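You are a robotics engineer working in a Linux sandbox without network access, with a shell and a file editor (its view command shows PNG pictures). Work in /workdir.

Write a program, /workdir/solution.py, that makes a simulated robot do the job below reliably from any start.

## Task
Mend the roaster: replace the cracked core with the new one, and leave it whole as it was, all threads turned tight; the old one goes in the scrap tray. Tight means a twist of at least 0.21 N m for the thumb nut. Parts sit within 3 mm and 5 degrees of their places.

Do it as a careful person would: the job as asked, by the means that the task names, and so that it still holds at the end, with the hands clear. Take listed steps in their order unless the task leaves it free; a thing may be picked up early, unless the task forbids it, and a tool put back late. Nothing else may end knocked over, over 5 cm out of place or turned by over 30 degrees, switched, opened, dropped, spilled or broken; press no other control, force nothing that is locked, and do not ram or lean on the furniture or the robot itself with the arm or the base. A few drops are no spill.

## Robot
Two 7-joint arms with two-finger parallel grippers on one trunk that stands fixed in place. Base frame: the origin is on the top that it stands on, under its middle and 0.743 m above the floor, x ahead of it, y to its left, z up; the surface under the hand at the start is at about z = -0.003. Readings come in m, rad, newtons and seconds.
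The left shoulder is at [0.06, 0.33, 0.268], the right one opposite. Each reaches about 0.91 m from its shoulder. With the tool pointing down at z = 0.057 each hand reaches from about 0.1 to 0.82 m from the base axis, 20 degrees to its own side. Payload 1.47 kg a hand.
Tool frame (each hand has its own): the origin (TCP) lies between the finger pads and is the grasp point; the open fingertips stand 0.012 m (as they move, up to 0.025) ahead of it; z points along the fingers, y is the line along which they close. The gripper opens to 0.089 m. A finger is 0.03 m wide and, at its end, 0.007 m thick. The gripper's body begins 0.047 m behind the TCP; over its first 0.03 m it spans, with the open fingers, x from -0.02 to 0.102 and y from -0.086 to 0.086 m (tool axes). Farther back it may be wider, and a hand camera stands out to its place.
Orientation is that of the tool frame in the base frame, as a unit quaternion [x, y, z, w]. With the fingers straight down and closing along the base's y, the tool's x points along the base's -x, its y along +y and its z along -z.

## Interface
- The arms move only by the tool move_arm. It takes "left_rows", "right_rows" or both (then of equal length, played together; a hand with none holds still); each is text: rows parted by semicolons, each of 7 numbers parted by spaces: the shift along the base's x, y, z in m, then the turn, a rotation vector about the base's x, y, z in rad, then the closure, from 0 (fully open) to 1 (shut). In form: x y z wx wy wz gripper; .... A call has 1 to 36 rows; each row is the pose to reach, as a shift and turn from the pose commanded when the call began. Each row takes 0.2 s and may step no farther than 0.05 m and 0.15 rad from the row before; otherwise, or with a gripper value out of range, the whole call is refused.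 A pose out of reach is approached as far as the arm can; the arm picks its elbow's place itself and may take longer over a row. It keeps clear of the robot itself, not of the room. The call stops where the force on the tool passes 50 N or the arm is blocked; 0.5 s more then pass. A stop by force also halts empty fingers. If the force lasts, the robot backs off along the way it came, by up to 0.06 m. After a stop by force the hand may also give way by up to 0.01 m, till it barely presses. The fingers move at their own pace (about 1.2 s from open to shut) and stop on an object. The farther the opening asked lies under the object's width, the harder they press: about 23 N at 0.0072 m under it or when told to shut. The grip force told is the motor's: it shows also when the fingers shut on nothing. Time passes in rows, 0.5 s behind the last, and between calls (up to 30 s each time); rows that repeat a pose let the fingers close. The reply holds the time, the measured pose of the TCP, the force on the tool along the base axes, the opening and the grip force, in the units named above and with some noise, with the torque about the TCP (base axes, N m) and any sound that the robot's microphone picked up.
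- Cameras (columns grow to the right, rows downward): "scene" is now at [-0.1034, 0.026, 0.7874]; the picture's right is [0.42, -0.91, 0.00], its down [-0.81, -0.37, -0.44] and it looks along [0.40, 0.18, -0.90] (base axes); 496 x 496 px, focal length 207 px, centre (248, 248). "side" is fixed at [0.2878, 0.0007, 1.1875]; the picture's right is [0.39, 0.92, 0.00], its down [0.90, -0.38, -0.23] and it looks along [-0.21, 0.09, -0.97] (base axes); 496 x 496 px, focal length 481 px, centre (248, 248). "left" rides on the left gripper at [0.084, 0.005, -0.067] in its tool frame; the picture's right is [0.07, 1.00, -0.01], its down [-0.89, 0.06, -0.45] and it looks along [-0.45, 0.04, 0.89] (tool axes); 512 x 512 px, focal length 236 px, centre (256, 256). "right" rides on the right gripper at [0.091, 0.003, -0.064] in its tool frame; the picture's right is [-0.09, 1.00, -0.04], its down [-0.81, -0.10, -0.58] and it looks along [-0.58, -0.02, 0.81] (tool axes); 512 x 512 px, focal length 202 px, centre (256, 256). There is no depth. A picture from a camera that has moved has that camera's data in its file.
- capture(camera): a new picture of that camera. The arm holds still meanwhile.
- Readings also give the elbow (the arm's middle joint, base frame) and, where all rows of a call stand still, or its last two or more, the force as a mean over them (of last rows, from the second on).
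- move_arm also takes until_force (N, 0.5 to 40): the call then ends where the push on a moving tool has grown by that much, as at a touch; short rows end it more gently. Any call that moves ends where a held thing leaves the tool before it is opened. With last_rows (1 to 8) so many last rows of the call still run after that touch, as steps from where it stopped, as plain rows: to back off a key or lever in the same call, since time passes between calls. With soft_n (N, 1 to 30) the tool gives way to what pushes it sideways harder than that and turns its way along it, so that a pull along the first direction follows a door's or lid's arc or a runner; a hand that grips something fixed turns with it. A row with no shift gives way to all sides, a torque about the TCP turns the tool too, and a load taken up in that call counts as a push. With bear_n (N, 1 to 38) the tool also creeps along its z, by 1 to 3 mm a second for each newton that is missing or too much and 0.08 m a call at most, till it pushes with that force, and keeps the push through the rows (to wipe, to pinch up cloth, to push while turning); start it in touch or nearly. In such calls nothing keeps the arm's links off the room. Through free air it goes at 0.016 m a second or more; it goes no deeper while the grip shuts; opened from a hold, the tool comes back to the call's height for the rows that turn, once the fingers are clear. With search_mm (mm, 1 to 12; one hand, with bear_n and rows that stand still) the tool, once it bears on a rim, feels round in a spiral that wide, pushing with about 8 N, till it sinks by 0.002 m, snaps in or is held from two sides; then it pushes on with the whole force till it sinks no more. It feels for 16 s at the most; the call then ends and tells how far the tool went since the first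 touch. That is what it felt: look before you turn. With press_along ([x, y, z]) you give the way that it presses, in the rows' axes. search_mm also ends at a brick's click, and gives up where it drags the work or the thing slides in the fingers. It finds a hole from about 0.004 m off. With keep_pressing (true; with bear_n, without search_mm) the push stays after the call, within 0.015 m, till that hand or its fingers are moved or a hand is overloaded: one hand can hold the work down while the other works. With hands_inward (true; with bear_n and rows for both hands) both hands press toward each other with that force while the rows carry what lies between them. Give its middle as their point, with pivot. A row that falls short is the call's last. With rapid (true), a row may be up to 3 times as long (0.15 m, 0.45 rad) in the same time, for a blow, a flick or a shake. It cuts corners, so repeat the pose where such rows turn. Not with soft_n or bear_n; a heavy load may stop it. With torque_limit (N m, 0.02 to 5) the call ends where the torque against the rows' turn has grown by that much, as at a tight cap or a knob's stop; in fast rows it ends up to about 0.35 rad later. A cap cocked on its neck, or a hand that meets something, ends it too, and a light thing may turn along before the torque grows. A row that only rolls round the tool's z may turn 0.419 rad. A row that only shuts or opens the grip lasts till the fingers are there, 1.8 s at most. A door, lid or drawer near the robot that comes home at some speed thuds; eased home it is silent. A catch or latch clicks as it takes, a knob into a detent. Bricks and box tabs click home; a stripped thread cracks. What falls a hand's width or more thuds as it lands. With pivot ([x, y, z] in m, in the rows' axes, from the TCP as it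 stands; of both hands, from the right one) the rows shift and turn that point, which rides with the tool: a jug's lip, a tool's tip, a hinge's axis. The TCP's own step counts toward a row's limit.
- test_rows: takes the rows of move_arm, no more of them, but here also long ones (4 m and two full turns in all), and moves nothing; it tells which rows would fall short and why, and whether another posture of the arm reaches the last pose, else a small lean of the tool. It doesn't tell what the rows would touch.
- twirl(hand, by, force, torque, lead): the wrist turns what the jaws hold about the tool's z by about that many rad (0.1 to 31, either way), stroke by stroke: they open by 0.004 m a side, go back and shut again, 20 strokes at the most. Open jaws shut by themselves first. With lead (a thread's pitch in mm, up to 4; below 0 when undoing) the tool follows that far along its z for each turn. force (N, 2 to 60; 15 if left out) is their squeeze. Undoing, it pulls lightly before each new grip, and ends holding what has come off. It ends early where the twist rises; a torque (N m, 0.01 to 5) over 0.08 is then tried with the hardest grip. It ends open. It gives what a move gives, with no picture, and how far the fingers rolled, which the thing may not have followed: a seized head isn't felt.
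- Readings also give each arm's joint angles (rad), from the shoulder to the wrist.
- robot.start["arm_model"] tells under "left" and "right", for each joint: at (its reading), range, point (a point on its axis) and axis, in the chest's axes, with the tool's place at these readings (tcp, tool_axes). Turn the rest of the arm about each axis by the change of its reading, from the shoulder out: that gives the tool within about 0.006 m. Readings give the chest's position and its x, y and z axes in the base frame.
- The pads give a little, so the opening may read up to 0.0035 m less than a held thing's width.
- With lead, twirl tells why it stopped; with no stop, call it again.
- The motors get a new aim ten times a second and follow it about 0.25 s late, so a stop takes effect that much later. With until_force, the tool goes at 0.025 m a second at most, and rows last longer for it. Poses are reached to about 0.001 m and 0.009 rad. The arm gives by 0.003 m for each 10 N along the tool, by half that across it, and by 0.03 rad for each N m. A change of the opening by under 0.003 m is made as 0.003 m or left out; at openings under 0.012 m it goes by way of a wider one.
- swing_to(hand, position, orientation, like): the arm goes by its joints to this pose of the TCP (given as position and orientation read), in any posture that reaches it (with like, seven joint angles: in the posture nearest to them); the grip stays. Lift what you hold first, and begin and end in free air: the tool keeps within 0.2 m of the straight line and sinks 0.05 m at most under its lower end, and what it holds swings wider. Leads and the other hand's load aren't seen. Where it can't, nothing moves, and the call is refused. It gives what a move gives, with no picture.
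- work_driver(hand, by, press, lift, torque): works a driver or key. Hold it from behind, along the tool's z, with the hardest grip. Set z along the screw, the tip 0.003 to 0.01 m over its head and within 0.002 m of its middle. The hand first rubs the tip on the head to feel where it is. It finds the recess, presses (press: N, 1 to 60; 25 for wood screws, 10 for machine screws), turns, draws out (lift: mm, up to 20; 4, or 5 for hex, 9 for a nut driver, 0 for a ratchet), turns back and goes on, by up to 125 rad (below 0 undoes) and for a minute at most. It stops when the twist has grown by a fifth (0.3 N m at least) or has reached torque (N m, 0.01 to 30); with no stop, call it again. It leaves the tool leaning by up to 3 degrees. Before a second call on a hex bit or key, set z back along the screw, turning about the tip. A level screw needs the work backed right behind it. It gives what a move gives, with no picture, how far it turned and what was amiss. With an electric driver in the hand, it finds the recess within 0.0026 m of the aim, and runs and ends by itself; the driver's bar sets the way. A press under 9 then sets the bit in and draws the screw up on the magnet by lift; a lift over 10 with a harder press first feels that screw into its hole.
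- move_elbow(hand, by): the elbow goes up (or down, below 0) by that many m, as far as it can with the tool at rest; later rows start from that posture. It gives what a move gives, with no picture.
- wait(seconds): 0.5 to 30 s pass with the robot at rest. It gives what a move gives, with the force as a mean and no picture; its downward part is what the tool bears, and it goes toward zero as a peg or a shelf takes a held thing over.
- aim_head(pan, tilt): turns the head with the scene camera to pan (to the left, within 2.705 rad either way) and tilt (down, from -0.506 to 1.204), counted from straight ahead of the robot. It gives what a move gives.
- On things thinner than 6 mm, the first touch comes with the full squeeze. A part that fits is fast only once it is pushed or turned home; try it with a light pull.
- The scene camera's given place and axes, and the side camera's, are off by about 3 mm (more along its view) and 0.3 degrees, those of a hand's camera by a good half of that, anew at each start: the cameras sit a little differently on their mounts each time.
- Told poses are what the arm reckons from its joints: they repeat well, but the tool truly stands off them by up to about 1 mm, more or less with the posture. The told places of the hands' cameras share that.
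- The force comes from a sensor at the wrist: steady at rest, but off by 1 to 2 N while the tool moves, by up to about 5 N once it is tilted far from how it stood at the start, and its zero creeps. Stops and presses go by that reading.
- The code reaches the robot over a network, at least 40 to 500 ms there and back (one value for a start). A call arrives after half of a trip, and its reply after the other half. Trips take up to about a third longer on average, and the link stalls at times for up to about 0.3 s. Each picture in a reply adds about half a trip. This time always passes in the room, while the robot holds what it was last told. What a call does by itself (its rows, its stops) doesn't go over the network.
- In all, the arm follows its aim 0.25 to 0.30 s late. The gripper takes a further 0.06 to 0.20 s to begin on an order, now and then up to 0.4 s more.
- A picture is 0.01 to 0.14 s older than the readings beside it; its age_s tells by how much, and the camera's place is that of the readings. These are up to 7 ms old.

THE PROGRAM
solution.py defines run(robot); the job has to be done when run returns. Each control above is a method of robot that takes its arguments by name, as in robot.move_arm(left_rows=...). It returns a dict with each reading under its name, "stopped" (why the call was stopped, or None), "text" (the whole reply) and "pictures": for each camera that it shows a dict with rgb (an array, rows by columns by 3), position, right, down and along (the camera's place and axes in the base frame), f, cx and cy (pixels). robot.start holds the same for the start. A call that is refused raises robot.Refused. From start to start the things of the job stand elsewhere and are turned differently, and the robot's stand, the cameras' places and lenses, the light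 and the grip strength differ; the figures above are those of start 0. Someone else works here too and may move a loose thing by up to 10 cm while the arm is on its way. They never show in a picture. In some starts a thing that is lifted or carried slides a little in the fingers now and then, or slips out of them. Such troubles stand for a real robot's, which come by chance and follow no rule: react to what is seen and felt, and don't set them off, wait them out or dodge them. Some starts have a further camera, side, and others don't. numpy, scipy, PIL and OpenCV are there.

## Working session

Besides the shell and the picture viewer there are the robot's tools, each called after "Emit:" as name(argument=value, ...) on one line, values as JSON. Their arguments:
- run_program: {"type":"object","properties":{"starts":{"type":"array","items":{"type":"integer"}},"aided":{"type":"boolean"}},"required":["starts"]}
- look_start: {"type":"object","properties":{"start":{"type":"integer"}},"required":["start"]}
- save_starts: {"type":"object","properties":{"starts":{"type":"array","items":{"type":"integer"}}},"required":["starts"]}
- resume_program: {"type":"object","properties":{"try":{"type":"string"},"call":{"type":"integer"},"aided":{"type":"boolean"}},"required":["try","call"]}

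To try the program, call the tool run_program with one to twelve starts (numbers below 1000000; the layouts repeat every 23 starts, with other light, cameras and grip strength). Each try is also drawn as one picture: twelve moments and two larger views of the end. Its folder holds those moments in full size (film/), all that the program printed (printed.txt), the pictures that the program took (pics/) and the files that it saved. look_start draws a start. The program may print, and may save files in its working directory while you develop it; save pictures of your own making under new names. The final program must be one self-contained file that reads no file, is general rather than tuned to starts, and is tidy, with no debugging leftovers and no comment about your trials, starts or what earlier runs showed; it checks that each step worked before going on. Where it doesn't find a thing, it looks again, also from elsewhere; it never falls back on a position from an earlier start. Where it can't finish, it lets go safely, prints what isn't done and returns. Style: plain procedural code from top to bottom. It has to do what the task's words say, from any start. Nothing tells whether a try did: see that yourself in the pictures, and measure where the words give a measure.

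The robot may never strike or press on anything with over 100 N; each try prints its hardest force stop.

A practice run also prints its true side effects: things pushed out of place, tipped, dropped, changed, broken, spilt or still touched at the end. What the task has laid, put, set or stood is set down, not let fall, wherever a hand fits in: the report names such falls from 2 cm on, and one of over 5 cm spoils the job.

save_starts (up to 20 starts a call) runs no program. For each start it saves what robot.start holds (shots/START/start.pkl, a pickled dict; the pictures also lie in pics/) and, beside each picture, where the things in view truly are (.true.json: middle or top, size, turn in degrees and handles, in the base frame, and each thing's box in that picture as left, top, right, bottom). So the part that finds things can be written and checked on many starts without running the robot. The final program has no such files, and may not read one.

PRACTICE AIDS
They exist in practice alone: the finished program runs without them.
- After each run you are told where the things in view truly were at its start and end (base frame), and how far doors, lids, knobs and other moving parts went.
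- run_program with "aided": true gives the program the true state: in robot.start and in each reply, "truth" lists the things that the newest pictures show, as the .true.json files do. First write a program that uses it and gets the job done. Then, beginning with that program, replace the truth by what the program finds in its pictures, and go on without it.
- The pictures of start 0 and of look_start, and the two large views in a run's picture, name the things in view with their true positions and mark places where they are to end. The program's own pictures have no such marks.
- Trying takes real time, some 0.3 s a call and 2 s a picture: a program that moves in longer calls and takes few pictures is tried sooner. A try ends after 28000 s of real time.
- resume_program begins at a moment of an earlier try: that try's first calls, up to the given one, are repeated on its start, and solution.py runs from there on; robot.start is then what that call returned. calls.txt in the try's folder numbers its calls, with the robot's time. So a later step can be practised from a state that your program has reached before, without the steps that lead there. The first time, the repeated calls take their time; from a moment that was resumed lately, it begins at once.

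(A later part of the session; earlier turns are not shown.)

```bash
cd /workdir && cat src/80_job.py src/50_looking.py
```

```text
# ----------------------------------------------------------------- the job

# One nut alone would tip the yoke, so they are brought home by turns.
STEPS = [("first nut", "aside"), ("second nut", "aside"), ("lid", "aside"), ("yoke", "aside"),
         ("jacket", "aside"), ("cracked core", "tray"), ("new core", "seated"), ("jacket", "seated"),
         ("yoke", "seated"), ("lid", "seated"), ("first nut", "seated"), ("second nut", "seated"),
         ("second nut", "snug"), ("first nut", "tight"), ("second nut", "tight"), ("first nut", "tight")]
WORDS = {"aside": "take the {} off", "tray": "put the {} in the scrap tray",
         "seated": "fit the {}", "snug": "run the {} home", "tight": "tighten the {}"}


def begin(robot):
    """Take in what the robot tells about itself."""
    for store in (STATE, ARMS, THINGS, SHAPES):
        store.clear()
    STATE.update({"robot": robot, "table": -0.005, "scale": 1.02, "dice": np.random.default_rng(0),
                  "clutter": np.ones(GRID.shape[:2], np.float32), "last seen": {}, "threads": {},
                  "tight": set()})
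    for hand in SIDE:
        model = robot.start["arm_model"][hand]
        ARMS[hand] = {"shoulder": np.add(robot.start["chest position"], model["point"][0]),
                      "range": np.transpose(model["range"]), "closure": 0.0, "errand": None,
                      "mount": np.zeros(3), "mounts": [], "dead ends": []}
    take_in(robot.start)
    for hand, arm in ARMS.items():
        note_aim(hand, arm["position"], arm["tool"])
        arm["eye"] = (robot.start["pictures"][hand]["position"] - arm["position"]) @ arm["tool"]


def advance(name, goal):
    """Do the next thing that a part needs on the way to its goal; True once it is there."""
    if name not in THINGS:
        seek(name, lambda views: spot_part(name, views), nearness(STATE["last seen"][name]))
        return False
    where, place = THINGS[name]["where"], "seated" if goal in TWISTS else goal
    if where in ARMS:
        return deliver(name, place) and place == goal
    if where == "seated" and goal in TWISTS:
        return tighten(name, goal)
    pick(name, place)
    return False


def persist(attempt, *arguments):
    """Repeat an attempt until it tells of success, drawing back after each setback."""
    setbacks = 0
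    for arm in ARMS.values():
        arm["dead ends"].clear()
    for _ in range(30):
        try:
            if attempt(*arguments):
                return True
        except Setback as setback:
            print(f"Setback: {setback}.")
            setbacks += 4 if "nowhere" in str(setback) else 1
            give_up_plan()
            for hand, arm in ARMS.items():
                withdraw(hand)
                if arm["errand"] == "seated" and "route" not in str(setback):
                    arm["errand"] = "midway"
            if setbacks >= 8:
                break
    return False


def do_step(number):
    name, goal = STEPS[number]
    if name == "cracked core":
        set_pose(name, seat_of(name), np.eye(3), "seated")
    return persist(advance, name, goal)


def inspect(faults):
    """Look the finished work over, and note the parts that are not in their places."""
    faults.clear()
    views = look_over(on_part("base", UP * 0.17), 0.28)
    if not views:
        raise Setback("no hand gets over the roaster")
    if not recheck_roaster(views):
        return False
    faults += [name for name in ("yoke", "lid", "first nut", "second nut")
               if name not in THINGS or not sits_right(name, views)]
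    views = look_over(STATE["tray"], 0.28)
    if not any(map(spot_tray, views)):
        raise Setback("the scrap tray cannot be made out")
    if not find(["cracked core"], views, places_round(STATE["tray"], 0.06, 0.003)):
        faults.append("cracked core")
    return True


def stand_back(hand):
    """Set down what a hand still holds, and lift it well clear of the work."""
    for name in parts_that_are(hand):
        ARMS[hand]["errand"] = "aside"
        persist(advance, name, "aside")
    arm = ARMS[hand]
    way = [(arm["position"] + UP * height, arm["tool"]) for height in (0.0, 0.07)]
    if still_clear({"hand": hand, "way": way, "outfit": outfit_of(hand), "skip": (), "room": 0.01}):
        move(hand, *way[1])
    return True


def work(first_step=0):
    """Go through the steps; gives what is left undone."""
    for number in range(first_step, len(STEPS)):
        if not do_step(number):
            return [WORDS[goal].format(name) for name, goal in STEPS[number:]]
    faults = []
    if not persist(inspect, faults):
        return ["look the work over"]
    return [f"put the {name} in its place" for name in faults
            if not (name == "lid" and persist(advance, name, "seated"))]


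def run(robot):
    begin(robot)
    undone = work() if persist(survey, robot) else ["all of it, since its things were not found"]
    for hand in ARMS:
        persist(stand_back, hand)
    print("Not done: " + "; ".join(undone) + "." if undone else "Done: the roaster is mended.")


# ----------------------------------------------------------- looking about

YAWS = np.linspace(-np.pi, np.pi, 16, endpoint=False)


def view_plan(target, height, span):
    """A plan that passes an empty hand's camera over a place."""
    columns = np.vstack([np.c_[centres[0], radii + 0.03][:UPPER_ARM]
                         for centres, radii in map(arm_balls, ARMS)])
    ways, costs = [], []
    for tool in map(pointing_down, YAWS):
        for back in (-0.5 * span, 0.3 * span):
            middle = at_height(target, height) + back * tool[:, 0]
            ways.append([(middle + way * span / 2 * tool[:, 1], tool) for way in (1, -1)])
            eye = middle + tool @ ARMS["left"]["eye"]
            sight = (target - eye) / np.linalg.norm(target - eye)
            costs.append(0.03 * meets_balls(eye, sight, columns))
    costs = costs + STATE["dice"].uniform(0, 0.004, len(ways))
    plans = [best_plan(hand, ways, outfit_of(hand), costs=costs + len(parts_that_are(hand)), tries=200)
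             for hand in ARMS]
    return max(filter(None, plans), key=lambda plan: plan["score"], default=None)


def look_over(target, height, span=0.1):
    """Two pictures side by side from over a place; none where no hand gets there."""
    for extra in (0.0, 0.05, 0.1):
        plan = view_plan(target, height + extra, span)
        if plan and travel(plan):
            first = look(plan["hand"])
            move(plan["hand"], *plan["way"][1])
            return [first, look(plan["hand"])]
    return []


def seek(what, spotted, wanted):
    """Look at the most wanted places of the table in turn, until pictures show the thing."""
    wanted = np.float32(wanted * STATE["top"] * np.where(STATE["clutter"] > 0, 1.0, 0.03))
    for _ in range(10):
        cell = cv2.GaussianBlur(wanted, (0, 0), 12).argmax()
        target = grid_at(STATE["table"]).reshape(-1, 3)[cell]
        views = look_over(target, 0.27)
        if views and spotted(views):
            return
        wanted *= 1 - 0.9 * np.exp(-(apart(GRID.T, target).T / 0.2) ** 4)
    raise Setback(f"the {what} is nowhere to be seen")


def nearness(place):
    return np.exp(-apart(GRID.T, place).T / 0.1)


def on_map(cells, places):
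    """A map's values at some places."""
    return sample(cells, (places[:, 1::-1] - GRID[0, 0, ::-1]) / CELL)


def vacant(name, places):
    """Those of some places on the table where no other part is known to stand."""
    others = [b for other in set(THINGS) - {name} for b in THINGS[other]["blocks"]]
    return places[(on_map(STATE["top"], places) > 0) & (block_distances(places, others).min(1) > 0.008)]


def take_stock(views):
    """Map what pictures show; True once the tray and the new core are both known."""
    for view in views:
        if "tray" not in STATE:
            spot_tray(view)
        if "new core" not in THINGS:
            places = vacant("new core", grid_at(STATE["table"])[STATE["top"]][::2])
            find(["new core"], [view], places)
        add_to_map(view)
    return "tray" in STATE and "new core" in THINGS


def measure_roaster():
    """Take the roaster's size and the table's height from two pictures side by side."""
    whole = parts_that_are("seated")
    for height in (0.27, 0.3, 0.33):
        views = look_over(on_part("base", UP * 0.17), height)
        if views and (fit(whole, views, level_spread(whole, 0.004, 0.02, 0.003, 0.01), least=0.6) >= 0.6
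                      or find(whole, views[1:], places_round(pose_of("base")[0], 0.13, 0.004))):
            if fit(whole, views, level_spread(whole, 0.001, 0.01, 0.003, 0.015), least=0.65) >= 0.65:
                STATE["table"] = SHAPES["table"][0][-1] = pose_of("base")[0][2]
                return views
    raise Setback("the roaster cannot be made out from near by")


def survey(robot):
    """Find the table, the roaster, the new core and the tray."""
    for hand in ARMS:
        as_view(hand, robot.start["pictures"][hand])
    views = [as_view("scene", robot.start["pictures"]["scene"])]
    outside = [name for name in PARTS if "core" not in name]
    for pan in (0.0, 0.9, -0.9, 2.2, -2.2):
        call("aim_head", pan=pan, tilt=1.2)
        views.append(look("scene"))
        if find(outside, views[-2:], places_round(UP * STATE["table"], 0.7, 0.008), growth=0.04):
            break
    else:
        raise Setback("the roaster is nowhere to be seen")
    set_out_room(*fit_table(views))
    take_stock(views)
    if not take_stock(measure_roaster() + [look("scene")]):
        near = np.exp(-(apart(GRID.T, 0.1 * STATE["back"]).T / 0.6) ** 2)
        seek("new core" if "tray" in STATE else "scrap tray", take_stock, (1.05 - STATE["seen"]) * near)
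    draw_map(STATE["mapped"])
    return True


def fit_roaster(names, views):
    """Correct the pose of the roaster, which may have slid on the table; True where it is seen."""
    shift_model(names, UP * (STATE["table"] - pose_of("base")[0][2]))
    share = fit(names, views, level_spread(names, 0.0015, 0.012, 0.0007), least=0.55)
    if share < 0.7:
        wider = fit(names, views, level_spread(names, 0.006, 0.07), least=max(share + 0.08, 0.55))
        share = wider if wider >= share + 0.08 else share
    return share >= 0.55


def recheck_roaster(views):
    """Correct the roaster's pose, and seek it where need be; True where it has stayed put."""
    seated, before = parts_that_are("seated"), pose_of("base")[0]
    if fit_roaster(seated, views):
        return apart(before, pose_of("base")[0]) < 0.006
    places = places_round(before, 0.13, 0.004)
    if not find(seated, views[-1:], places):
        seek("roaster", lambda others: find(seated, others, places), nearness(before))
    return False


def recheck_part(name, views):
    """Correct the pose of a part that stands somewhere; True where it has stayed put."""
    if THINGS[name]["where"] == "seated":
        if not recheck_roaster(views):
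            return False
        spread = level_spread([name], 0.0007, 0.01)
    else:
        spread = level_spread([name], 0.003, 0.04, 0.001)
    before, axes = pose_of(name)
    if tilt_of(name) > 0.02:
        spread = free_spread(name, 0.002, 0.04)
    if fit([name], views, spread, axes, middle_of(name), least=0.58) < 0.58:
        places = places_round(at_height(before, STATE["table"]), 0.15, 0.003)
        lose(name)
        find([name], views[-1:], vacant(name, places))
        return False
    return apart(before, pose_of(name)[0]) < 0.012


def recheck_neighbours(spot, view):
    """Follow up the loose parts round a spot; True where none is seen to have been moved."""
    for name in parts_that_are("loose"):
        before = pose_of(name)[0]
        if (apart(before, spot) < 0.25 and shown(name, [view]) > 0.5
                and fit([name], [view], level_spread([name], 0.002), least=2.0) < 0.45
                and find([name], [view], vacant(name, places_round(before, 0.12, 0.003)))
                and apart(before, pose_of(name)[0]) > 0.015):
            return False
    return True


def recheck_hold(name, view):
    """Correct how a part sits in the fingers; False where the picture does not tell."""
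    arm, turn = ARMS[view["camera"]], 0.0 if is_round([name]) else 0.008
    tool, pads = arm["tool"], arm["position"] + 0.018 * arm["tool"][:, 2]
    pitch = 0.004 if PARTS[name][0] in ("nut", "lid") else 0.03
    place, axes = pose_of(name)
    best = fit([name], [view], [0.0004, 0.0003, 0.002, 0.004, pitch, turn, 0], tool, pads)
    if best > 0.66:
        return True
    best, kept = best + 0.05, THINGS[name]
    for swing in about(np.outer([0.0, 0.2, -0.2, 0.4, -0.4, 0.6, -0.6], tool[:, 1])):
        set_pose(name, pads + swing @ (place - pads), swing @ axes)
        for reach in (1.0, 0.3):
            spread = reach * np.array([0.003, 0.0005, 0.005, 0.01, 0.09, turn, 0])
            share = fit([name], [view], spread, tool, pads, least=0.0)
        if share > max(best, 0.55):
            best, kept = share, THINGS[name]
    THINGS[name] = kept
    return best > 0.55


def resting_places(name, views):
    """The places under a hand, on the table or on other things, where a part may have landed."""
    middle = at_height(np.mean([view["tcp"] for view in views], axis=0), STATE["table"])
    places = places_round(middle, 0.25, 0.003)
    flats = [flat_tones(view, STATE["table"] + 0.4 * kind_of(name)["width"]) for view in views]
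    plain = np.any([np.linalg.norm((flat - table_tone(flat)) * [0.3, 2.0, 1.0], axis=2) < 0.2
                    for flat in flats], axis=0)
    likely = (depth_in(plain) <= 1.3 * kind_of(name).get("bore", 0.0)) & (STATE["clutter"] > -0.02)
    places = places[on_map(likely & inside(SHAPES["table"], -0.3), places) > 0]
    blocks = np.array([b for other in THINGS if "rod" not in other for b in THINGS[other]["blocks"]])
    under = block_distances(places - UP * 0.4, blocks) < 0
    places[:, 2] = np.where(under, blocks[:, -1], STATE["table"]).max(1)
    places[block_distances(places, SHAPES["tray"])[:, 0] < 0, 2] += TRAY_FLOOR
    for other in THINGS:
        if PARTS[other][0] == PARTS[name][0]:
            places = places[apart(places.T, middle_of(other)) > 0.8 * kind_of(name)["width"]]
    over_seat = seat_of(name) + np.outer(np.linspace(0, kind_of(name)["entry"] + 0.005, 6), UP)
    unseen = np.all([hidden(view, places + UP * 0.012) for view in views], axis=0)
    return np.vstack([over_seat, places[~unseen]])


def brass_among(views, places):
    """The one of some places where a nut's worth of brass shows most, if any does."""
    patch, yellows = places_round(UP * 0.01, 0.009, 0.003), []
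    for view in views:
        _, red, blue = tones_round(view, places, patch).T
        yellow = table_tone(flat_tones(view, STATE["table"]))[2] - blue
        yellow = (np.minimum(yellow, 0.7) * (red < -0.75 * blue)).mean(0)
        yellows.append(np.where(hidden(view, places + UP * 0.012), np.nan, yellow))
    scores = np.nan_to_num(np.fmin.reduce(yellows)) * np.where(np.isnan(yellows).any(0), 0.7, 1.0)
    return places[scores.argmax()] if scores.max() > 0.2 else None


def nearest_places(places, place):
    return places[np.argsort(apart(places.T, place))[:100]]


def make_out(name, views, places, least):
    """Look for a part, upright or not, at any of some places."""
    if not find([name], views, places, least=least):
        find_fallen(name, views, places, 0.72 if name == "lid" else least)
    elif PARTS[name][0] in ("nut", "yoke"):
        share = fit([name], views, level_spread([name], 0.001, 0.02, 0.003), least=0.0)
        if share < 0.83:
            find_fallen(name, views, nearest_places(places, middle_of(name)), share - 0.05)
    return name in THINGS


def spot_part(name, views):
    """Look for a lost part, and then from near by for the way it lies."""
    places = resting_places(name, views)
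    if "nut" not in name:
        make_out(name, views, places, 0.55)
    elif (place := brass_among(views, places)) is not None:
        set_pose(name, place, np.eye(3), "loose")
    if name not in THINGS:
        return False
    middle, top = middle_of(name), max(b[-1] for b in THINGS[name]["blocks"])
    views = look_over(middle, top + 0.07, 0.06) or views
    del THINGS[name]
    if apart(middle, pose_of("base")[0]) < 0.1:
        fit_roaster(parts_that_are("seated"), views)
    if not make_out(name, views, nearest_places(places, middle), 0.6):
        return False
    (place, axes), seat, where = pose_of(name), seat_of(name), "loose"
    if tilt_of(name) < 0.12:
        axes = about(UP * bearing(axes[:, 0]))
        if apart(place, seat) < 0.006 and place[2] < seat[2] + kind_of(name)["entry"] + 0.005:
            where = "seated"
    elif is_round([name]):
        tilt = np.pi if tilt_of(name) > 2.9 else tilt_of(name)
        axes = about(UP * bearing(-axes[:, 2])) @ about([0.0, -tilt, 0.0])
    set_pose(name, place, axes, where)
    return True


def trim_clutter(name, spare):
    """The clutter is mapped with its shadows; draw it back from a part that is seen to stand there."""
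    place, radius = middle_of(name), STATE["scale"] * max(solid[5] for solid in kind_of(name)["solids"])
    overlap = radius + spare - on_map(STATE["clutter"], place[None])[0]
    STATE["clutter"] += max(overlap, 0.0) * np.exp(-(apart(GRID.T, place).T / 0.12) ** 2)
```

```bash
cd /workdir && cat src/60_handling.py src/70_nuts.py
```

```text
# ---------------------------------------------------------------- handling

FACET = np.pi / 6
# The ways to take a part, best first: the hand's lean, where along the fingertips
# the part is held and, on a thread, the stroke in facets.
NUT_STYLES = [(0.0, 0.0, 10), (0.0, 0.0, 8), (0.0, 0.0, 6), (0.0, 0.0, 4), (0.22, 0.003, 4),
              (0.32, -0.001, 4), (0.3, 0.003, 2), (0.42, 0.001, 2), (0.48, 0.0, 1)]
PLAIN_STYLES = [(0.0, 0.0, 0), (0.25, 0.005, 0), (0.45, 0.009, 0), (0.45, 0.0, 0)]
# The same for a nut that lies close by something.
CORNER_STYLES = [(0.0, -0.01), (0.25, -0.01), (0.0, 0.01), (0.4, -0.007)]
# Where a part is tried round its seat, in units of its play.
FEELING_ROUND = [(0, 0), (1, 0), (-1, 0), (0.5, 0.9), (-0.5, -0.9), (-0.5, 0.9), (0.5, -0.9),
                 (2, 0), (-2, 0)]


def has_fallen_over(name):
    return THINGS[name]["where"] == "loose" and is_round([name]) and tilt_of(name) > 0.55


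def nominal_hold(name, lean=0.0, along=0.0, end=0.0):
    """A part's pose in the tool's frame when it is taken with a lean, from one end."""
    kind, tool = kind_of(name), pointing_down(end, lean)
    aside, above = STATE["scale"] * np.array(kind["grip"])
    tips = np.array([along, 0.0, tip_reach(STATE["scale"] * kind["width"])])
    spot = UP * (above + (0.013 - along) * np.sin(lean)) - aside * heading(end)
    return tips - spot @ tool, tool.T


def rescue_hold(name, lean, turn=0.0, along=0.0):
    """The same for a part that lies anyhow, with the hand's lean counted from the vertical."""
    above, width, depth = STATE["scale"] * np.array(fallen_kind_of(name)["rescue"])
    place, axes = pose_of(name)
    tool = pointing_down(bearing(axes[:, 1]) + np.pi / 2 + turn, lean)
    spot = place + (0.65 if along else 1.0) * above * axes[:, 2]
    dip = 0.012 * abs(np.sin(lean)) - along * np.sin(lean)
    depth = min(depth, (spot[2] - bottom_of(name) - 0.002 - dip) / np.cos(lean))
    return [along, 0.0, tip_reach(width) - depth] + (place - spot) @ tool, tool.T @ axes


def styles_for(name, places):
    """The ways to hold a part at some places, best first: for each its holds and its stroke."""
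    ends = [0.0] if is_round([name]) and tilt_of(name) < 0.1 else [0.0, np.pi]
    if has_fallen_over(name):
        styles = [([rescue_hold(name, lean)], 0.0) for lean in (0.42, 0.22, 0.0, -0.3)]
    else:
        usual = NUT_STYLES if "nut" in name and "seated" in places else PLAIN_STYLES
        styles = [([nominal_hold(name, lean, along, end) for end in ends], facets * FACET)
                  for lean, along, facets in usual]
    if "nut" in name and places == ["loose"]:
        styles += [([rescue_hold(name, lean, turn, along) for turn in YAWS[::2]], 0.0)
                   for lean, along in CORNER_STYLES]
    return styles


def jaws_for(name):
    """How wide a part is where it is taken, and how wide the fingers come."""
    kind = fallen_kind_of(name)
    if THINGS[name]["where"] in ARMS:
        width = ARMS[THINGS[name]["where"]]["width"]
    else:
        width = STATE["scale"] * (kind["rescue"][1] if has_fallen_over(name) else kind["width"])
    return width, kind["opening"] if width < kind["opening"] else FULL_GAP


def hold_of(name):
    return THINGS[name]["place"], THINGS[name]["axes"]


def hold_on_edge(name, lean):
    """A hold that stands a slanting part on its lowest point, with the hand at a lean."""
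    (place, axes), tool = hold_of(name), pointing_down(0.0, lean)
    hull = place + STATE["scale"] * hull_of(name) @ axes.T
    return hull[(hull @ tool[2]).argmin()], tool.T


def hand_pose(hold, place, axes):
    """The tool's pose that has a held part at a place."""
    tool = axes @ hold[1].T
    return place - tool @ hold[0], tool


def parking_scores(name, hands, taken):
    """How well each cell suits a part: bare, clear of some blocks and within reach of the hands."""
    berth = kind_of(name)["berth"]
    room = np.minimum(depth_in(STATE["bare"]) + 0.015, STATE["clutter"])
    room = np.minimum(room, block_distances(grid_at(-0.4), taken).min(2))
    score = np.minimum(room - berth, 0.0) * 3 + np.minimum(room - berth, 0.03)
    score -= 0.1 * np.abs(apart(GRID.T, pose_of("base")[0]).T - 0.15 - berth)
    score -= 0.5 * np.maximum(0.16 - depth_in(inside(SHAPES["table"], -0.3)), 0)
    for hand in ARMS:
        reach = apart(GRID.T, ARMS[hand]["shoulder"]).T
        score -= np.maximum(0.18 - reach, 0) + (hand in hands) * np.maximum(np.abs(reach - 0.43) - 0.18, 0)
    return np.where(room < 0.6 * berth, -np.inf, score)


def parking_spots(name, hands):
    """Some places for a part, each with its drawback; they leave room for the larger parts still to come."""
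    taken, seated = obstacles(("table", name)), parts_that_are("seated")
    for later in ("jacket", "yoke"):
        if later in seated and "new core" not in seated and kind_of(later)["berth"] > kind_of(name)["berth"]:
            score = np.max([parking_scores(later, [hand], taken) for hand in ARMS], axis=0)
            taken.append(block(GRID.reshape(-1, 2)[score.argmax()], 0.0, 0.065))
    score, spots = parking_scores(name, hands, taken), []
    while len(spots) < 8 and score.max() > -np.inf:
        cell = np.unravel_index(score.argmax(), score.shape)
        spots.append((at_height(GRID[cell], STATE["table"]), -0.3 * score[cell]))
        score[apart(GRID.T, GRID[cell]).T < 0.07] = -np.inf
    return spots


def tray_spots():
    """The middle of the tray and places toward its sides, each with its drawback."""
    _, _, yaw, *half_size = SHAPES["tray"][0][:5]
    spare = np.clip(np.subtract(half_size, TRAY_MARGIN), 0.0, 0.035)
    shifts = [about(UP * yaw) @ [*spare * [x, y], 0.0] for x in (0, 1, -1) for y in (0, 1, -1)]
    return [(STATE["tray"] + shift, 0.5 * np.linalg.norm(shift)) for shift in shifts]


def is_handy(hand, name, spot):
    """Whether a hand could take a part from a place on the table."""
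    hold = nominal_hold(name)
    ways = [[hand_pose(hold, spot, axes)] for axes in about(np.outer(YAWS, UP))]
    return bool(best_plan(hand, ways, hand_balls(hand, kind_of(name)["opening"]), ["table", name], tries=100))


def choices_at(hand, name, where):
    """The poses open to a part at a place, with their drawbacks; and what the fingers may touch."""
    turns = about(np.outer(YAWS, UP))
    if where == "seated":
        spots, skip = [(seat_of(name), 0.0)], parts_that_are("seated")
        if name == "yoke":
            turns = [pose_of(name if name in skip else "base")[1]]
        elif "nut" in name:
            turns = about(np.outer(np.linspace(-np.pi, np.pi, 48, endpoint=False), UP))
        elif "core" in name:
            clear_of_rods = np.add.outer([0, np.pi], [-0.8, -0.5, -0.25, 0.25, 0.5, 0.8])
            turns = about(np.outer(clear_of_rods, UP)) @ pose_of("base")[1]
    elif where == "loose":
        spots, skip = [(pose_of(name)[0], 0.0)], ["table", name]
        skip += [b for b in obstacles() if b[-1] < bottom_of(name) + 0.004
                 or block_distances(middle_of(name), [b]) < 0]
        if tilt_of(name) > 3.0:
            turns = turns @ pose_of(name)[1]
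        elif not is_round([name]) or tilt_of(name) > 0.1:
            turns = [pose_of(name)[1]]
    elif where == "tray":
        spots, skip = tray_spots(), ["table", "tray"]
    else:
        spots = parking_spots(name, [hand] if where == "aside" else list(ARMS))
        turns, skip = turns[::2], ["table", name]
        if where == "midway":
            spots = [(spot, cost + 0.05 * (not is_handy(OTHER[hand], name, spot))) for spot, cost in spots]
    return [(spot, axes, cost) for spot, cost in spots for axes in turns
            if 0.12 < apart(spot, ARMS[hand]["shoulder"]) < 0.8], skip


def plan_at(hand, name, hold, where, stroke=0.0):
    """A plan to take a part where it is, or to put it: seated, in the tray, aside or midway."""
    (choices, skip), rise = choices_at(hand, name, where), 0.09
    if where == "seated":
        rise = max(0.05, on_part("base", UP * 0.205)[2] - seat_of(name)[2])
    stages = [(rise, 0.0), (0.0, 0.0)]
    if stroke and where == "seated":
        stages += [(0.0, stroke * share) for share in (0.25, 0.5, 0.75, 1.0)] + [(rise, stroke)]
    ways = [[hand_pose(hold, spot + UP * height, about(UP * turn) @ axes) for height, turn in stages]
            for spot, axes, _ in choices]
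    if ways and ways[0][0][1][2, 2] > -0.85:
        ways = [[(way[0][0], pointing_down(bearing(way[0][1][:, 0])))] + way for way in ways]
    costs = np.array([choice[2] for choice in choices])
    outfit = hand_balls(hand, jaws_for(name)[1])
    if where in ("aside", "midway") and name == "yoke":
        outfit = np.vstack([outfit, load_balls(name, hold)])
    plan = ways and best_plan(hand, ways, outfit, skip, costs, tries=min(400 + 8 * len(ways), 800))
    if not plan:
        return None
    spot, axes, _ = choices[plan["index"]]
    return {**plan, "hold": hold, "spot": spot, "axes": axes, "rise": rise, "stroke": stroke,
            "where": where}


def choose_hold(name, places, senses=(1, -1)):
    """A plan for the first of some places, with a hand and a hold that serve at all of them, or None.

    It is in the first style that has room, or else in the roomiest. The senses
    are those in which a nut turns at these places.
    """
    options = []
    for rank, (holds, stroke) in enumerate(styles_for(name, places)):
        for hand, hold in product(ARMS, holds):
            plans = list(takewhile(bool, (plan_at(hand, name, hold, where, sense * stroke)
                                          for where, sense in zip(places, senses))))
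            if len(plans) == len(places):
                ease = min(min(plan["room"], ROOM_ENOUGH) - 0.005 * plan["failures"] for plan in plans)
                merit = ease - 0.0004 * rank + 0.03 * sum(plan["score"] for plan in plans)
                options.append((merit, ease, plans[0]))
        if any(ease >= ROOM_ENOUGH for _, ease, _ in options):
            break
    return max(options, key=lambda option: option[0])[2] if options else None


def choose_grip(name, goal):
    """A plan to take a part so that it can go to its goal, or else midway between the arms."""
    here = THINGS[name]["where"]
    for spare in (0.005, 0.015, 0.025):
        trim_clutter(name, spare)
        if tilt_of(name) < 0.1 and (plan := choose_hold(name, [here, goal])):
            return plan, goal
        if plan := choose_hold(name, [here]):
            return plan, "midway"
    if here == "loose":
        lose(name)
    raise Setback(f"no hand can get at the {name}")


def reach_for(name, plan):
    """Put the open fingers round a part; False where it has turned out to be elsewhere."""
    hand, kind, views = plan["hand"], kind_of(name), []
    ARMS[hand]["width"], opening = jaws_for(name)
    if abs(ARMS[hand]["gap"] - opening) > 0.003:
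        move(hand, gap=opening)
    if not travel(plan):
        raise Setback(f"the {hand} arm finds no clear route to the {name}")
    over = STATE["scale"] * (kind["solids"][-1][-1] - kind["grip"][1]) + 0.014
    over += 0.025 * has_fallen_over(name)
    for _ in range(2):
        views.append(look(hand))
        if not recheck_part(name, views):
            return False
        place, axes = pose_of(name)
        if is_round([name]):
            axes = about(np.cross(plan["axes"][:, 2], axes[:, 2])) @ plan["axes"]
            set_pose(name, place, axes)
        if np.linalg.norm(turn_between(plan["axes"], axes)) > 0.2:
            return False
        move(hand, *hand_pose(plan["hold"], place + UP * over, axes))
    depth = hand_pose(plan["hold"], place, axes)[0][2]
    if lower(hand, ARMS[hand]["position"][2] - depth, 0.004):
        if ARMS[hand]["position"][2] > depth + 0.004:
            raise Setback(f"the fingers met something above the {name}")
        rise(hand, 0.001)
    return True


def close_on(name, hand):
    arm = ARMS[hand]
    arm["idle force"], arm["idle moment"] = arm["force"], arm["moment"]
    move(hand, gap=0.0)
    if "nut" in name and has_fallen_over(name):
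        arm["width"] = np.clip(arm["gap"], 0.014, arm["width"])
    if not grips(hand):
        raise Setback(f"the fingers did not close on the {name}")


def pick(name, goal):
    """Take a part up, if it is still where it was seen, and note where the hand can bring it."""
    plan, errand = choose_grip(name, goal)
    hand = plan["hand"]
    if not reach_for(name, plan):
        return
    close_on(name, hand)
    gently = kind_of(name)["entry"] + 0.004 if plan["where"] == "seated" else 0.006
    if plan["where"] == "seated" and plan["stroke"]:
        unscrew(name, plan)
    set_pose(name, *pose_of(name), hand)
    THINGS[name]["place"][1] = 0.0
    ARMS[hand].update(errand=errand, stroke=-plan["stroke"], hold=plan["hold"])
    start = ARMS[hand]["aim"]
    if rise(hand, gently, 0.003, until_force=9.0)["stopped"]:
        move(hand, start, step=0.003, until_force=12.0)
        let_go(name, plan["where"])
        raise Setback(f"the {name} is caught")
    rise(hand, plan["rise"] - gently)


def let_go(name, where):
    hand, opening = THINGS[name]["where"], jaws_for(name)[1]
    set_pose(name, *pose_of(name), where)
    move(hand, gap=opening)
    rise(hand, 0.05 if "nut" in name and where == "seated" else 0.065)


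def set_down(name, plan):
    """Stand a held part on the table or in the tray; True where it is then seen there."""
    hand, spot = plan["hand"], plan["spot"]
    view = look(hand)
    if not recheck_neighbours(spot, view):
        return False
    if plan["where"] == "tray":
        if not spot_tray(view):
            seek("scrap tray", lambda views: any(map(spot_tray, views)), nearness(spot))
            return False
        if apart(STATE["tray"], spot) > 0.02 and not on_map(inside(SHAPES["tray"], -0.006 - TRAY_MARGIN), spot[None]):
            return False
    known = recheck_hold(name, view)
    hold = plan["hold"] if "on edge" in plan else hold_of(name)
    if np.linalg.norm(turn_between(hold[1], plan["hold"][1])) > 0.1:
        return False
    position, tool = hand_pose(hold, spot, plan["axes"])
    move(hand, at_height(position, ARMS[hand]["aim"][2]), tool)
    touched = (lower(hand, ARMS[hand]["position"][2] - position[2] - 0.005, 0.005)
               or lower(hand, 0.012 if known else 0.04))
    if not touched or ARMS[hand]["position"][2] > position[2] + 0.02:
        STATE["bare"] &= apart(GRID.T, spot).T > 0.04
        raise Setback(f"the {name} did not come down where it should")
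    set_pose(name, at_height(pose_of(name)[0], spot[2]), plan["axes"])
    let_go(name, "loose")
    if len(plan["way"]) > 2:
        move(hand, *plan["way"][0])
    if len(plan["way"]) > 2 or "on edge" in plan:
        lose(name)
        return False
    return recheck_part(name, [look(hand)])


def insert(name, plan):
    """Line a held part up with its seat and lower it in, feeling round where it rests on a rim.

    A nut is first stood off-centre on its rod, to feel how high the rod ends.
    """
    hand, kind = plan["hand"], kind_of(name)
    views, entry, proud = [], STATE["scale"] * kind["entry"], 0.003

    def line_up(offset=0.0):
        place = at_height(seat_of(name) + offset, pose_of(name)[0][2])
        axes = plan["axes"] if is_round([name]) else pose_of("base")[1]
        move(hand, *hand_pose(hold_of(name), place, axes))

    def check_hold():
        views.append(look(hand))
        if not (recheck_hold(name, views[-1]) and holds_well(name)):
            raise Setback(f"the {name} has slid in the fingers")

    for next_height in (entry + 0.022, entry + 0.004):
        check_hold()
        if not recheck_roaster(views):
            withdraw(hand)
            return False
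        support = [PARTS[name][2]]
        fit(support, views, level_spread(support, 0.0007, 0.01), least=0.6)
        line_up()
        if lower(hand, height_of(name) - next_height, 0.005):
            raise Setback(f"the {name} met something above its seat")
    if "nut" in name:
        line_up(0.004 * ARMS[hand]["tool"][:, 1])
        if not lower(hand, 0.008):
            raise Setback(f"the {name} does not meet its rod")
        sight = pose_of(name)[0] - views[-1]["position"]
        shift_model(seated_but(name), sight / sight[2] * (height_of(name) - entry))
        rise(hand, 0.002)
        proud = entry - 0.0022
    for x, y in FEELING_ROUND:
        line_up(plan["axes"] @ [x, y, 0] * kind["play"])
        touched = lower(hand, height_of(name) + 0.004)
        if touched and height_of(name) >= proud and "nut" not in name:
            check_hold()
        if touched and height_of(name) < proud:
            return True
        rise(hand, 0.003)
    raise Setback(f"the {name} does not go into its seat")


def holds_well(name):
    """Whether a part still sits in the fingers much as it was taken."""
    (place, axes), taken = hold_of(name), ARMS[THINGS[name]["where"]]["hold"]
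    if "nut" in name and abs(place[0] - taken[0][0]) > 0.0015:
        return False
    return np.linalg.norm(turn_between(axes, taken[1])) < 0.1


def sits_right(name, views, proud=0.0):
    """Whether pictures show a part in its seat, or so much above it."""
    fit_roaster(seated_but(name), views)
    if fit([name], views, level_spread([name], 0.0015, 0.01, 0.002)) < 0.55:
        lose(name)
        return False
    miss = pose_of(name)[0] - seat_of(name)
    return np.linalg.norm(miss - UP * np.clip(miss[2], 0.0, proud)) < 0.003


def refit(name, plan):
    """Put a held part in its seat, and see that it is there."""
    hand = plan["hand"]
    if not insert(name, plan):
        return False
    place, axes = pose_of(name)
    set_pose(name, place, about(UP * bearing(axes[:, 0])))
    if plan["stroke"]:
        run_down(name, plan)
        set_pose(name, *pose_of(name), hand)
    let_go(name, "seated")
    if not sits_right(name, [look(hand)], 0.003 if plan["stroke"] else 0.0):
        raise Setback(f"the {name} does not sit right")
    return True


def deliver(name, goal):
    """Take a held part where its hand can bring it; True where it is then at its goal."""
    hand = THINGS[name]["where"]
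    arm = ARMS[hand]
    plan = (plan_at(hand, name, hold_of(name), arm["errand"], arm["stroke"])
            or plan_at(hand, name, hold_of(name), "midway"))
    axis = hold_of(name)[1][:, 2]
    for lean in sorted((-1.05, -0.9, -0.75, 0.0),
                       key=lambda lean: 0.1 * abs(lean) - pointing_down(0.0, lean)[2] @ axis):
        if plan is None:
            plan = plan_at(hand, name, hold_on_edge(name, lean), "midway")
            plan = plan and {**plan, "on edge": True}
    if plan is None:
        raise Setback(f"there is no place to put the {name}")
    if not travel(plan):
        raise Setback(f"the {hand} arm finds no clear route with the {name}")
    done = refit(name, plan) if plan["where"] == "seated" else set_down(name, plan)
    return done and goal in (plan["where"], "aside")


def withdraw(hand):
    """Bring a hand up clear of everything, open unless it carries a part."""
    arm, turn = ARMS[hand], 0.0
    for attempt in range(8):
        for name in parts_that_are(hand):
            if not grips(hand):
                lose(name)
        try:
            if not parts_that_are(hand) and arm["closure"] > 0.9:
                move(hand, gap=arm["gap"] + 0.014)
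            centres, radii = arm_balls(hand)
            if (block_distances(centres[0], obstacles(["walls"])).min(1) - radii)[BODY:].min() > 0.015:
                return
            if turn:
                move(hand, tool=about(UP * turn) @ arm["aimed tool"], torque_limit=0.2)
            rise(hand, 0.03, 0.005, until_force=9.0)
            turn = 0.0
        except Setback as setback:
            print(f"While drawing back, {setback}.")
            turn = 0.2 * (-1) ** attempt * ("short" in str(setback))


# -------------------------------------------------------------- thumb nuts

LEAD = 0.001 / (2 * np.pi)  # m for each rad
THREAD_START = 0.0066       # about how far above its seat a nut takes to the thread
GIVE = 0.00025              # m that the hand gives way for each N beyond the first
EASING = 2 * FACET          # rad back from snug that let the yoke lie level
TWISTS = {"snug": (0.17, 0.17), "tight": (0.24, 0.33)}  # N m: the least that counts, and the aim


def turn_rows(name, plan, angle, shift):
    """Rows that carry the hand round a nut's axis."""
    arm, upright = ARMS[plan["hand"]], plan["hold"][1][2, 2] < -0.999
    count = int(abs(angle) / (0.41 if upright else 0.14)) + 1
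    spoke = (arm["position"] - pose_of(name)[0]) * (not upright)
    return [[*(about(UP * angle * share) @ spoke - spoke + shift * share),
             0.0, 0.0, angle * share, arm["closure"]] for share in np.arange(1, count + 1) / count]


def side_push(hand):
    """The level force with which a gripped nut pushes the hand."""
    return at_height(ARMS[hand]["force"] - ARMS[hand]["idle force"], 0.0)


def turn_nut(name, plan, angle, press=0.0, **options):
    """Turn a gripped nut along its thread; gives how far the hand went, and whether it was stopped.

    The hand gives way to a push from the side, which would drag the roaster.
    """
    hand, push = plan["hand"], side_push(plan["hand"])
    before, rolled = bearing(ARMS[hand]["tool"][:, 0]), ARMS[hand]["joints"][6]
    shift = UP * (LEAD * angle - press) + GIVE * (push - push / max(np.linalg.norm(push), 1.0))
    reply = play(hand, turn_rows(name, plan, angle, shift), **options)
    if not grips(hand):
        raise Setback(f"the fingers have slipped off the {name}")
    rolled = SIDE[hand] * (ARMS[hand]["joints"][6] - rolled)
    turned = rolled + wrapped(bearing(ARMS[hand]["tool"][:, 0]) - before - rolled)
    place, axes = pose_of(name)
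    set_pose(name, place + UP * LEAD * turned, about(UP * turned) @ axes)
    return turned, bool(reply["stopped"])


def keep_posture(plan):
    """Bring the elbow back where it has wandered from its planned place, with the tool at rest."""
    hand = plan["hand"]
    arm = ARMS[hand]
    planned = solve_joints(hand, plan["sweep"][0], arm["aim"], arm["aimed tool"], 8)[0][0]
    elbows = chain(hand, [planned, arm["joints"]])[1][:, 4]
    if np.linalg.norm(elbows[0] - elbows[1]) > 0.025:
        change = planned - arm["joints"]
        nearer = arm["joints"] + change * min(1.0, 0.15 / np.abs(change).max())
        swing_along(hand, solve_joints(hand, nearer, arm["aim"], arm["aimed tool"], 4)[0])


def recheck_nut(name, views):
    """Correct the place of a nut on its rod, and the roaster's where that has gone along."""
    close = level_spread([name], 0.0006, rise=0.001 if views[1:] else 0.0003)
    if (fit([name], views, close, least=0.75) < 0.75
            and fit([name], views, level_spread([name], 0.002, rise=0.001), least=0.6) < 0.45
            and shown(name, views) > 0.6):
        raise Setback(f"the {name} is no longer between the fingers")
    if apart(pose_of(name)[0], seat_of(name)) > 0.0025:
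        shift_model(seated_but(name), at_height(pose_of(name)[0] - seat_of(name), 0.0))


def grip_anew(name, plan, turned):
    """Open, go back by what has been turned since the stroke's beginning, and shut again.

    After a stroke that ran off-centre, the nut is looked at from both of its ends.
    """
    hand = plan["hand"]
    off_centre = np.linalg.norm(side_push(hand)) > 2.5 and np.cos(turned) < 0.9

    def miss():
        return hand_pose(plan["hold"], pose_of(name)[0], plan["axes"])[0] - ARMS[hand]["aim"]

    move(hand, gap=ARMS[hand]["gap"] + 0.009)
    views = [look(hand)] if off_centre else []
    play(hand, turn_rows(name, plan, -turned, miss() - turn_rows(name, plan, -turned, 0.0)[-1][:3]))
    keep_posture(plan)
    set_pose(name, pose_of(name)[0], plan["axes"])
    recheck_nut(name, views + [look(hand)])
    if np.linalg.norm(miss()) > 0.0006:
        move(hand, ARMS[hand]["aim"] + miss())
    close_on(name, hand)


def comes_away(hand):
    """Whether a gripped nut follows a light pull."""
    height = ARMS[hand]["position"][2]
    pull = height + 0.0025 - ARMS[hand]["aim"][2]
    rise(hand, pull, rest=2)
    if ARMS[hand]["force"][2] > -2.0 and ARMS[hand]["position"][2] > height + 0.0012:
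        return True
    rise(hand, -0.0025)
    return False


def unscrew(name, plan):
    """Turn a gripped nut until it is off its thread, and note how far it turned while still on it."""
    hand, total = plan["hand"], 0.0
    for _ in range(int(90 / plan["stroke"])):
        turned, _ = turn_nut(name, plan, plan["stroke"])
        place, axes = pose_of(name)
        start = ARMS[hand]["position"]
        if height_of(name) > THREAD_START - 0.0016 and comes_away(hand):
            set_pose(name, place + ARMS[hand]["position"] - start, axes)
            STATE["threads"].setdefault(name, total)
            return
        total += turned
        grip_anew(name, plan, turned)
    raise Setback(f"the {name} does not come off")


def start_thread(name, plan):
    """Press a nut on its rod and turn it until a light pull no longer lifts it; gives the turn."""
    hand, total = plan["hand"], 0.0
    height = pose_of(name)[0][2]
    for _ in range(int(-22 / plan["stroke"])):
        turned, _ = turn_nut(name, plan, plan["stroke"], 0.0007, torque_limit=0.2)
        total -= turned
        if total > 4 and comes_away(hand):
            lower(hand, 0.005)
            set_pose(name, at_height(pose_of(name)[0], height), pose_of(name)[1])
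            total = 0.0
        grip_anew(name, plan, turned)
        if total > 4:
            return total
    raise Setback(f"the {name} does not take to its thread")


def run_down(name, plan):
    """Run a nut from the start of its thread to just above the yoke."""
    set_pose(name, *pose_of(name), "seated")
    left = np.clip(STATE["threads"][name] - 4, 28, 37) - start_thread(name, plan)
    stops = 0
    while left > 1 and stops < 3:
        turned, stopped = turn_nut(name, plan, max(plan["stroke"], -left), torque_limit=0.2)
        left, stops = left + turned, (stops + 1) * stopped
        grip_anew(name, plan, turned)


def twist_on(name, hand):
    """The twist with which the fingers tighten a nut, about its own axis."""
    arm = ARMS[hand]
    lever = arm["position"] - pose_of(name)[0]
    return (arm["moment"] - arm["idle moment"] + np.cross(lever, arm["force"] - arm["idle force"]))[2]


def nip_up(name, plan, aim):
    """Turn a nut on in small steps till the twist reaches an aim; gives the turn and the twists felt."""
    turned, twists = 0.0, np.zeros(0)
    while turned > max(plan["stroke"], -1.1):
        turned += turn_nut(name, plan, -0.05)[0]
        twists = np.r_[twists, twist_on(name, plan["hand"])]
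        if np.sum(twists >= aim) > 1 or len(twists) > 5 and twists.max() < 0.12:
            break
    return turned, twists


def ease_back(name, plan, turned):
    """Undo a snug nut a little, so that the yoke lies level again."""
    stroke = min(EASING, -plan["stroke"])
    plan = {**plan, "axes": about(-UP * stroke) @ plan["axes"]}
    turned += stroke
    for _ in range(round(EASING / stroke)):
        grip_anew(name, plan, turned)
        turned = turn_nut(name, plan, stroke)[0]


def tighten(name, goal):
    """Turn a nut that is on its thread tight; or till it bears on the yoke, and a little back."""
    plan = choose_hold(name, ["seated"], [-1])
    if not plan:
        raise Setback(f"no hand can get at the {name}")
    hand, (least, aim), felt = plan["hand"], TWISTS[goal], np.zeros(2)
    if not reach_for(name, plan):
        return False
    close_on(name, hand)
    stiff = name in STATE["tight"]
    for _ in range(6 + int(-40 / plan["stroke"])):
        if stiff:
            turned, twists = nip_up(name, plan, aim)
            felt, stiff = np.sort(np.r_[felt, twists]), twists.max() > 0.18
        else:
            turned, stiff = turn_nut(name, plan, plan["stroke"], torque_limit=0.16)
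            stiff = stiff or height_of(name) < -0.0005
        if felt[-2] >= least or np.sum(felt > 0.16) > 30:
            break
        grip_anew(name, plan, turned)
    if felt[-2] >= least and goal == "snug":
        ease_back(name, plan, turned)
    set_pose(name, *pose_of(name), hand)
    let_go(name, "seated")
    if not (sits_right(name, [look(hand)]) and felt[-2] >= least):
        raise Setback(f"the {name} does not come {goal} on the yoke")
    if goal == "tight":
        STATE["tight"].add(name)
    return True
```

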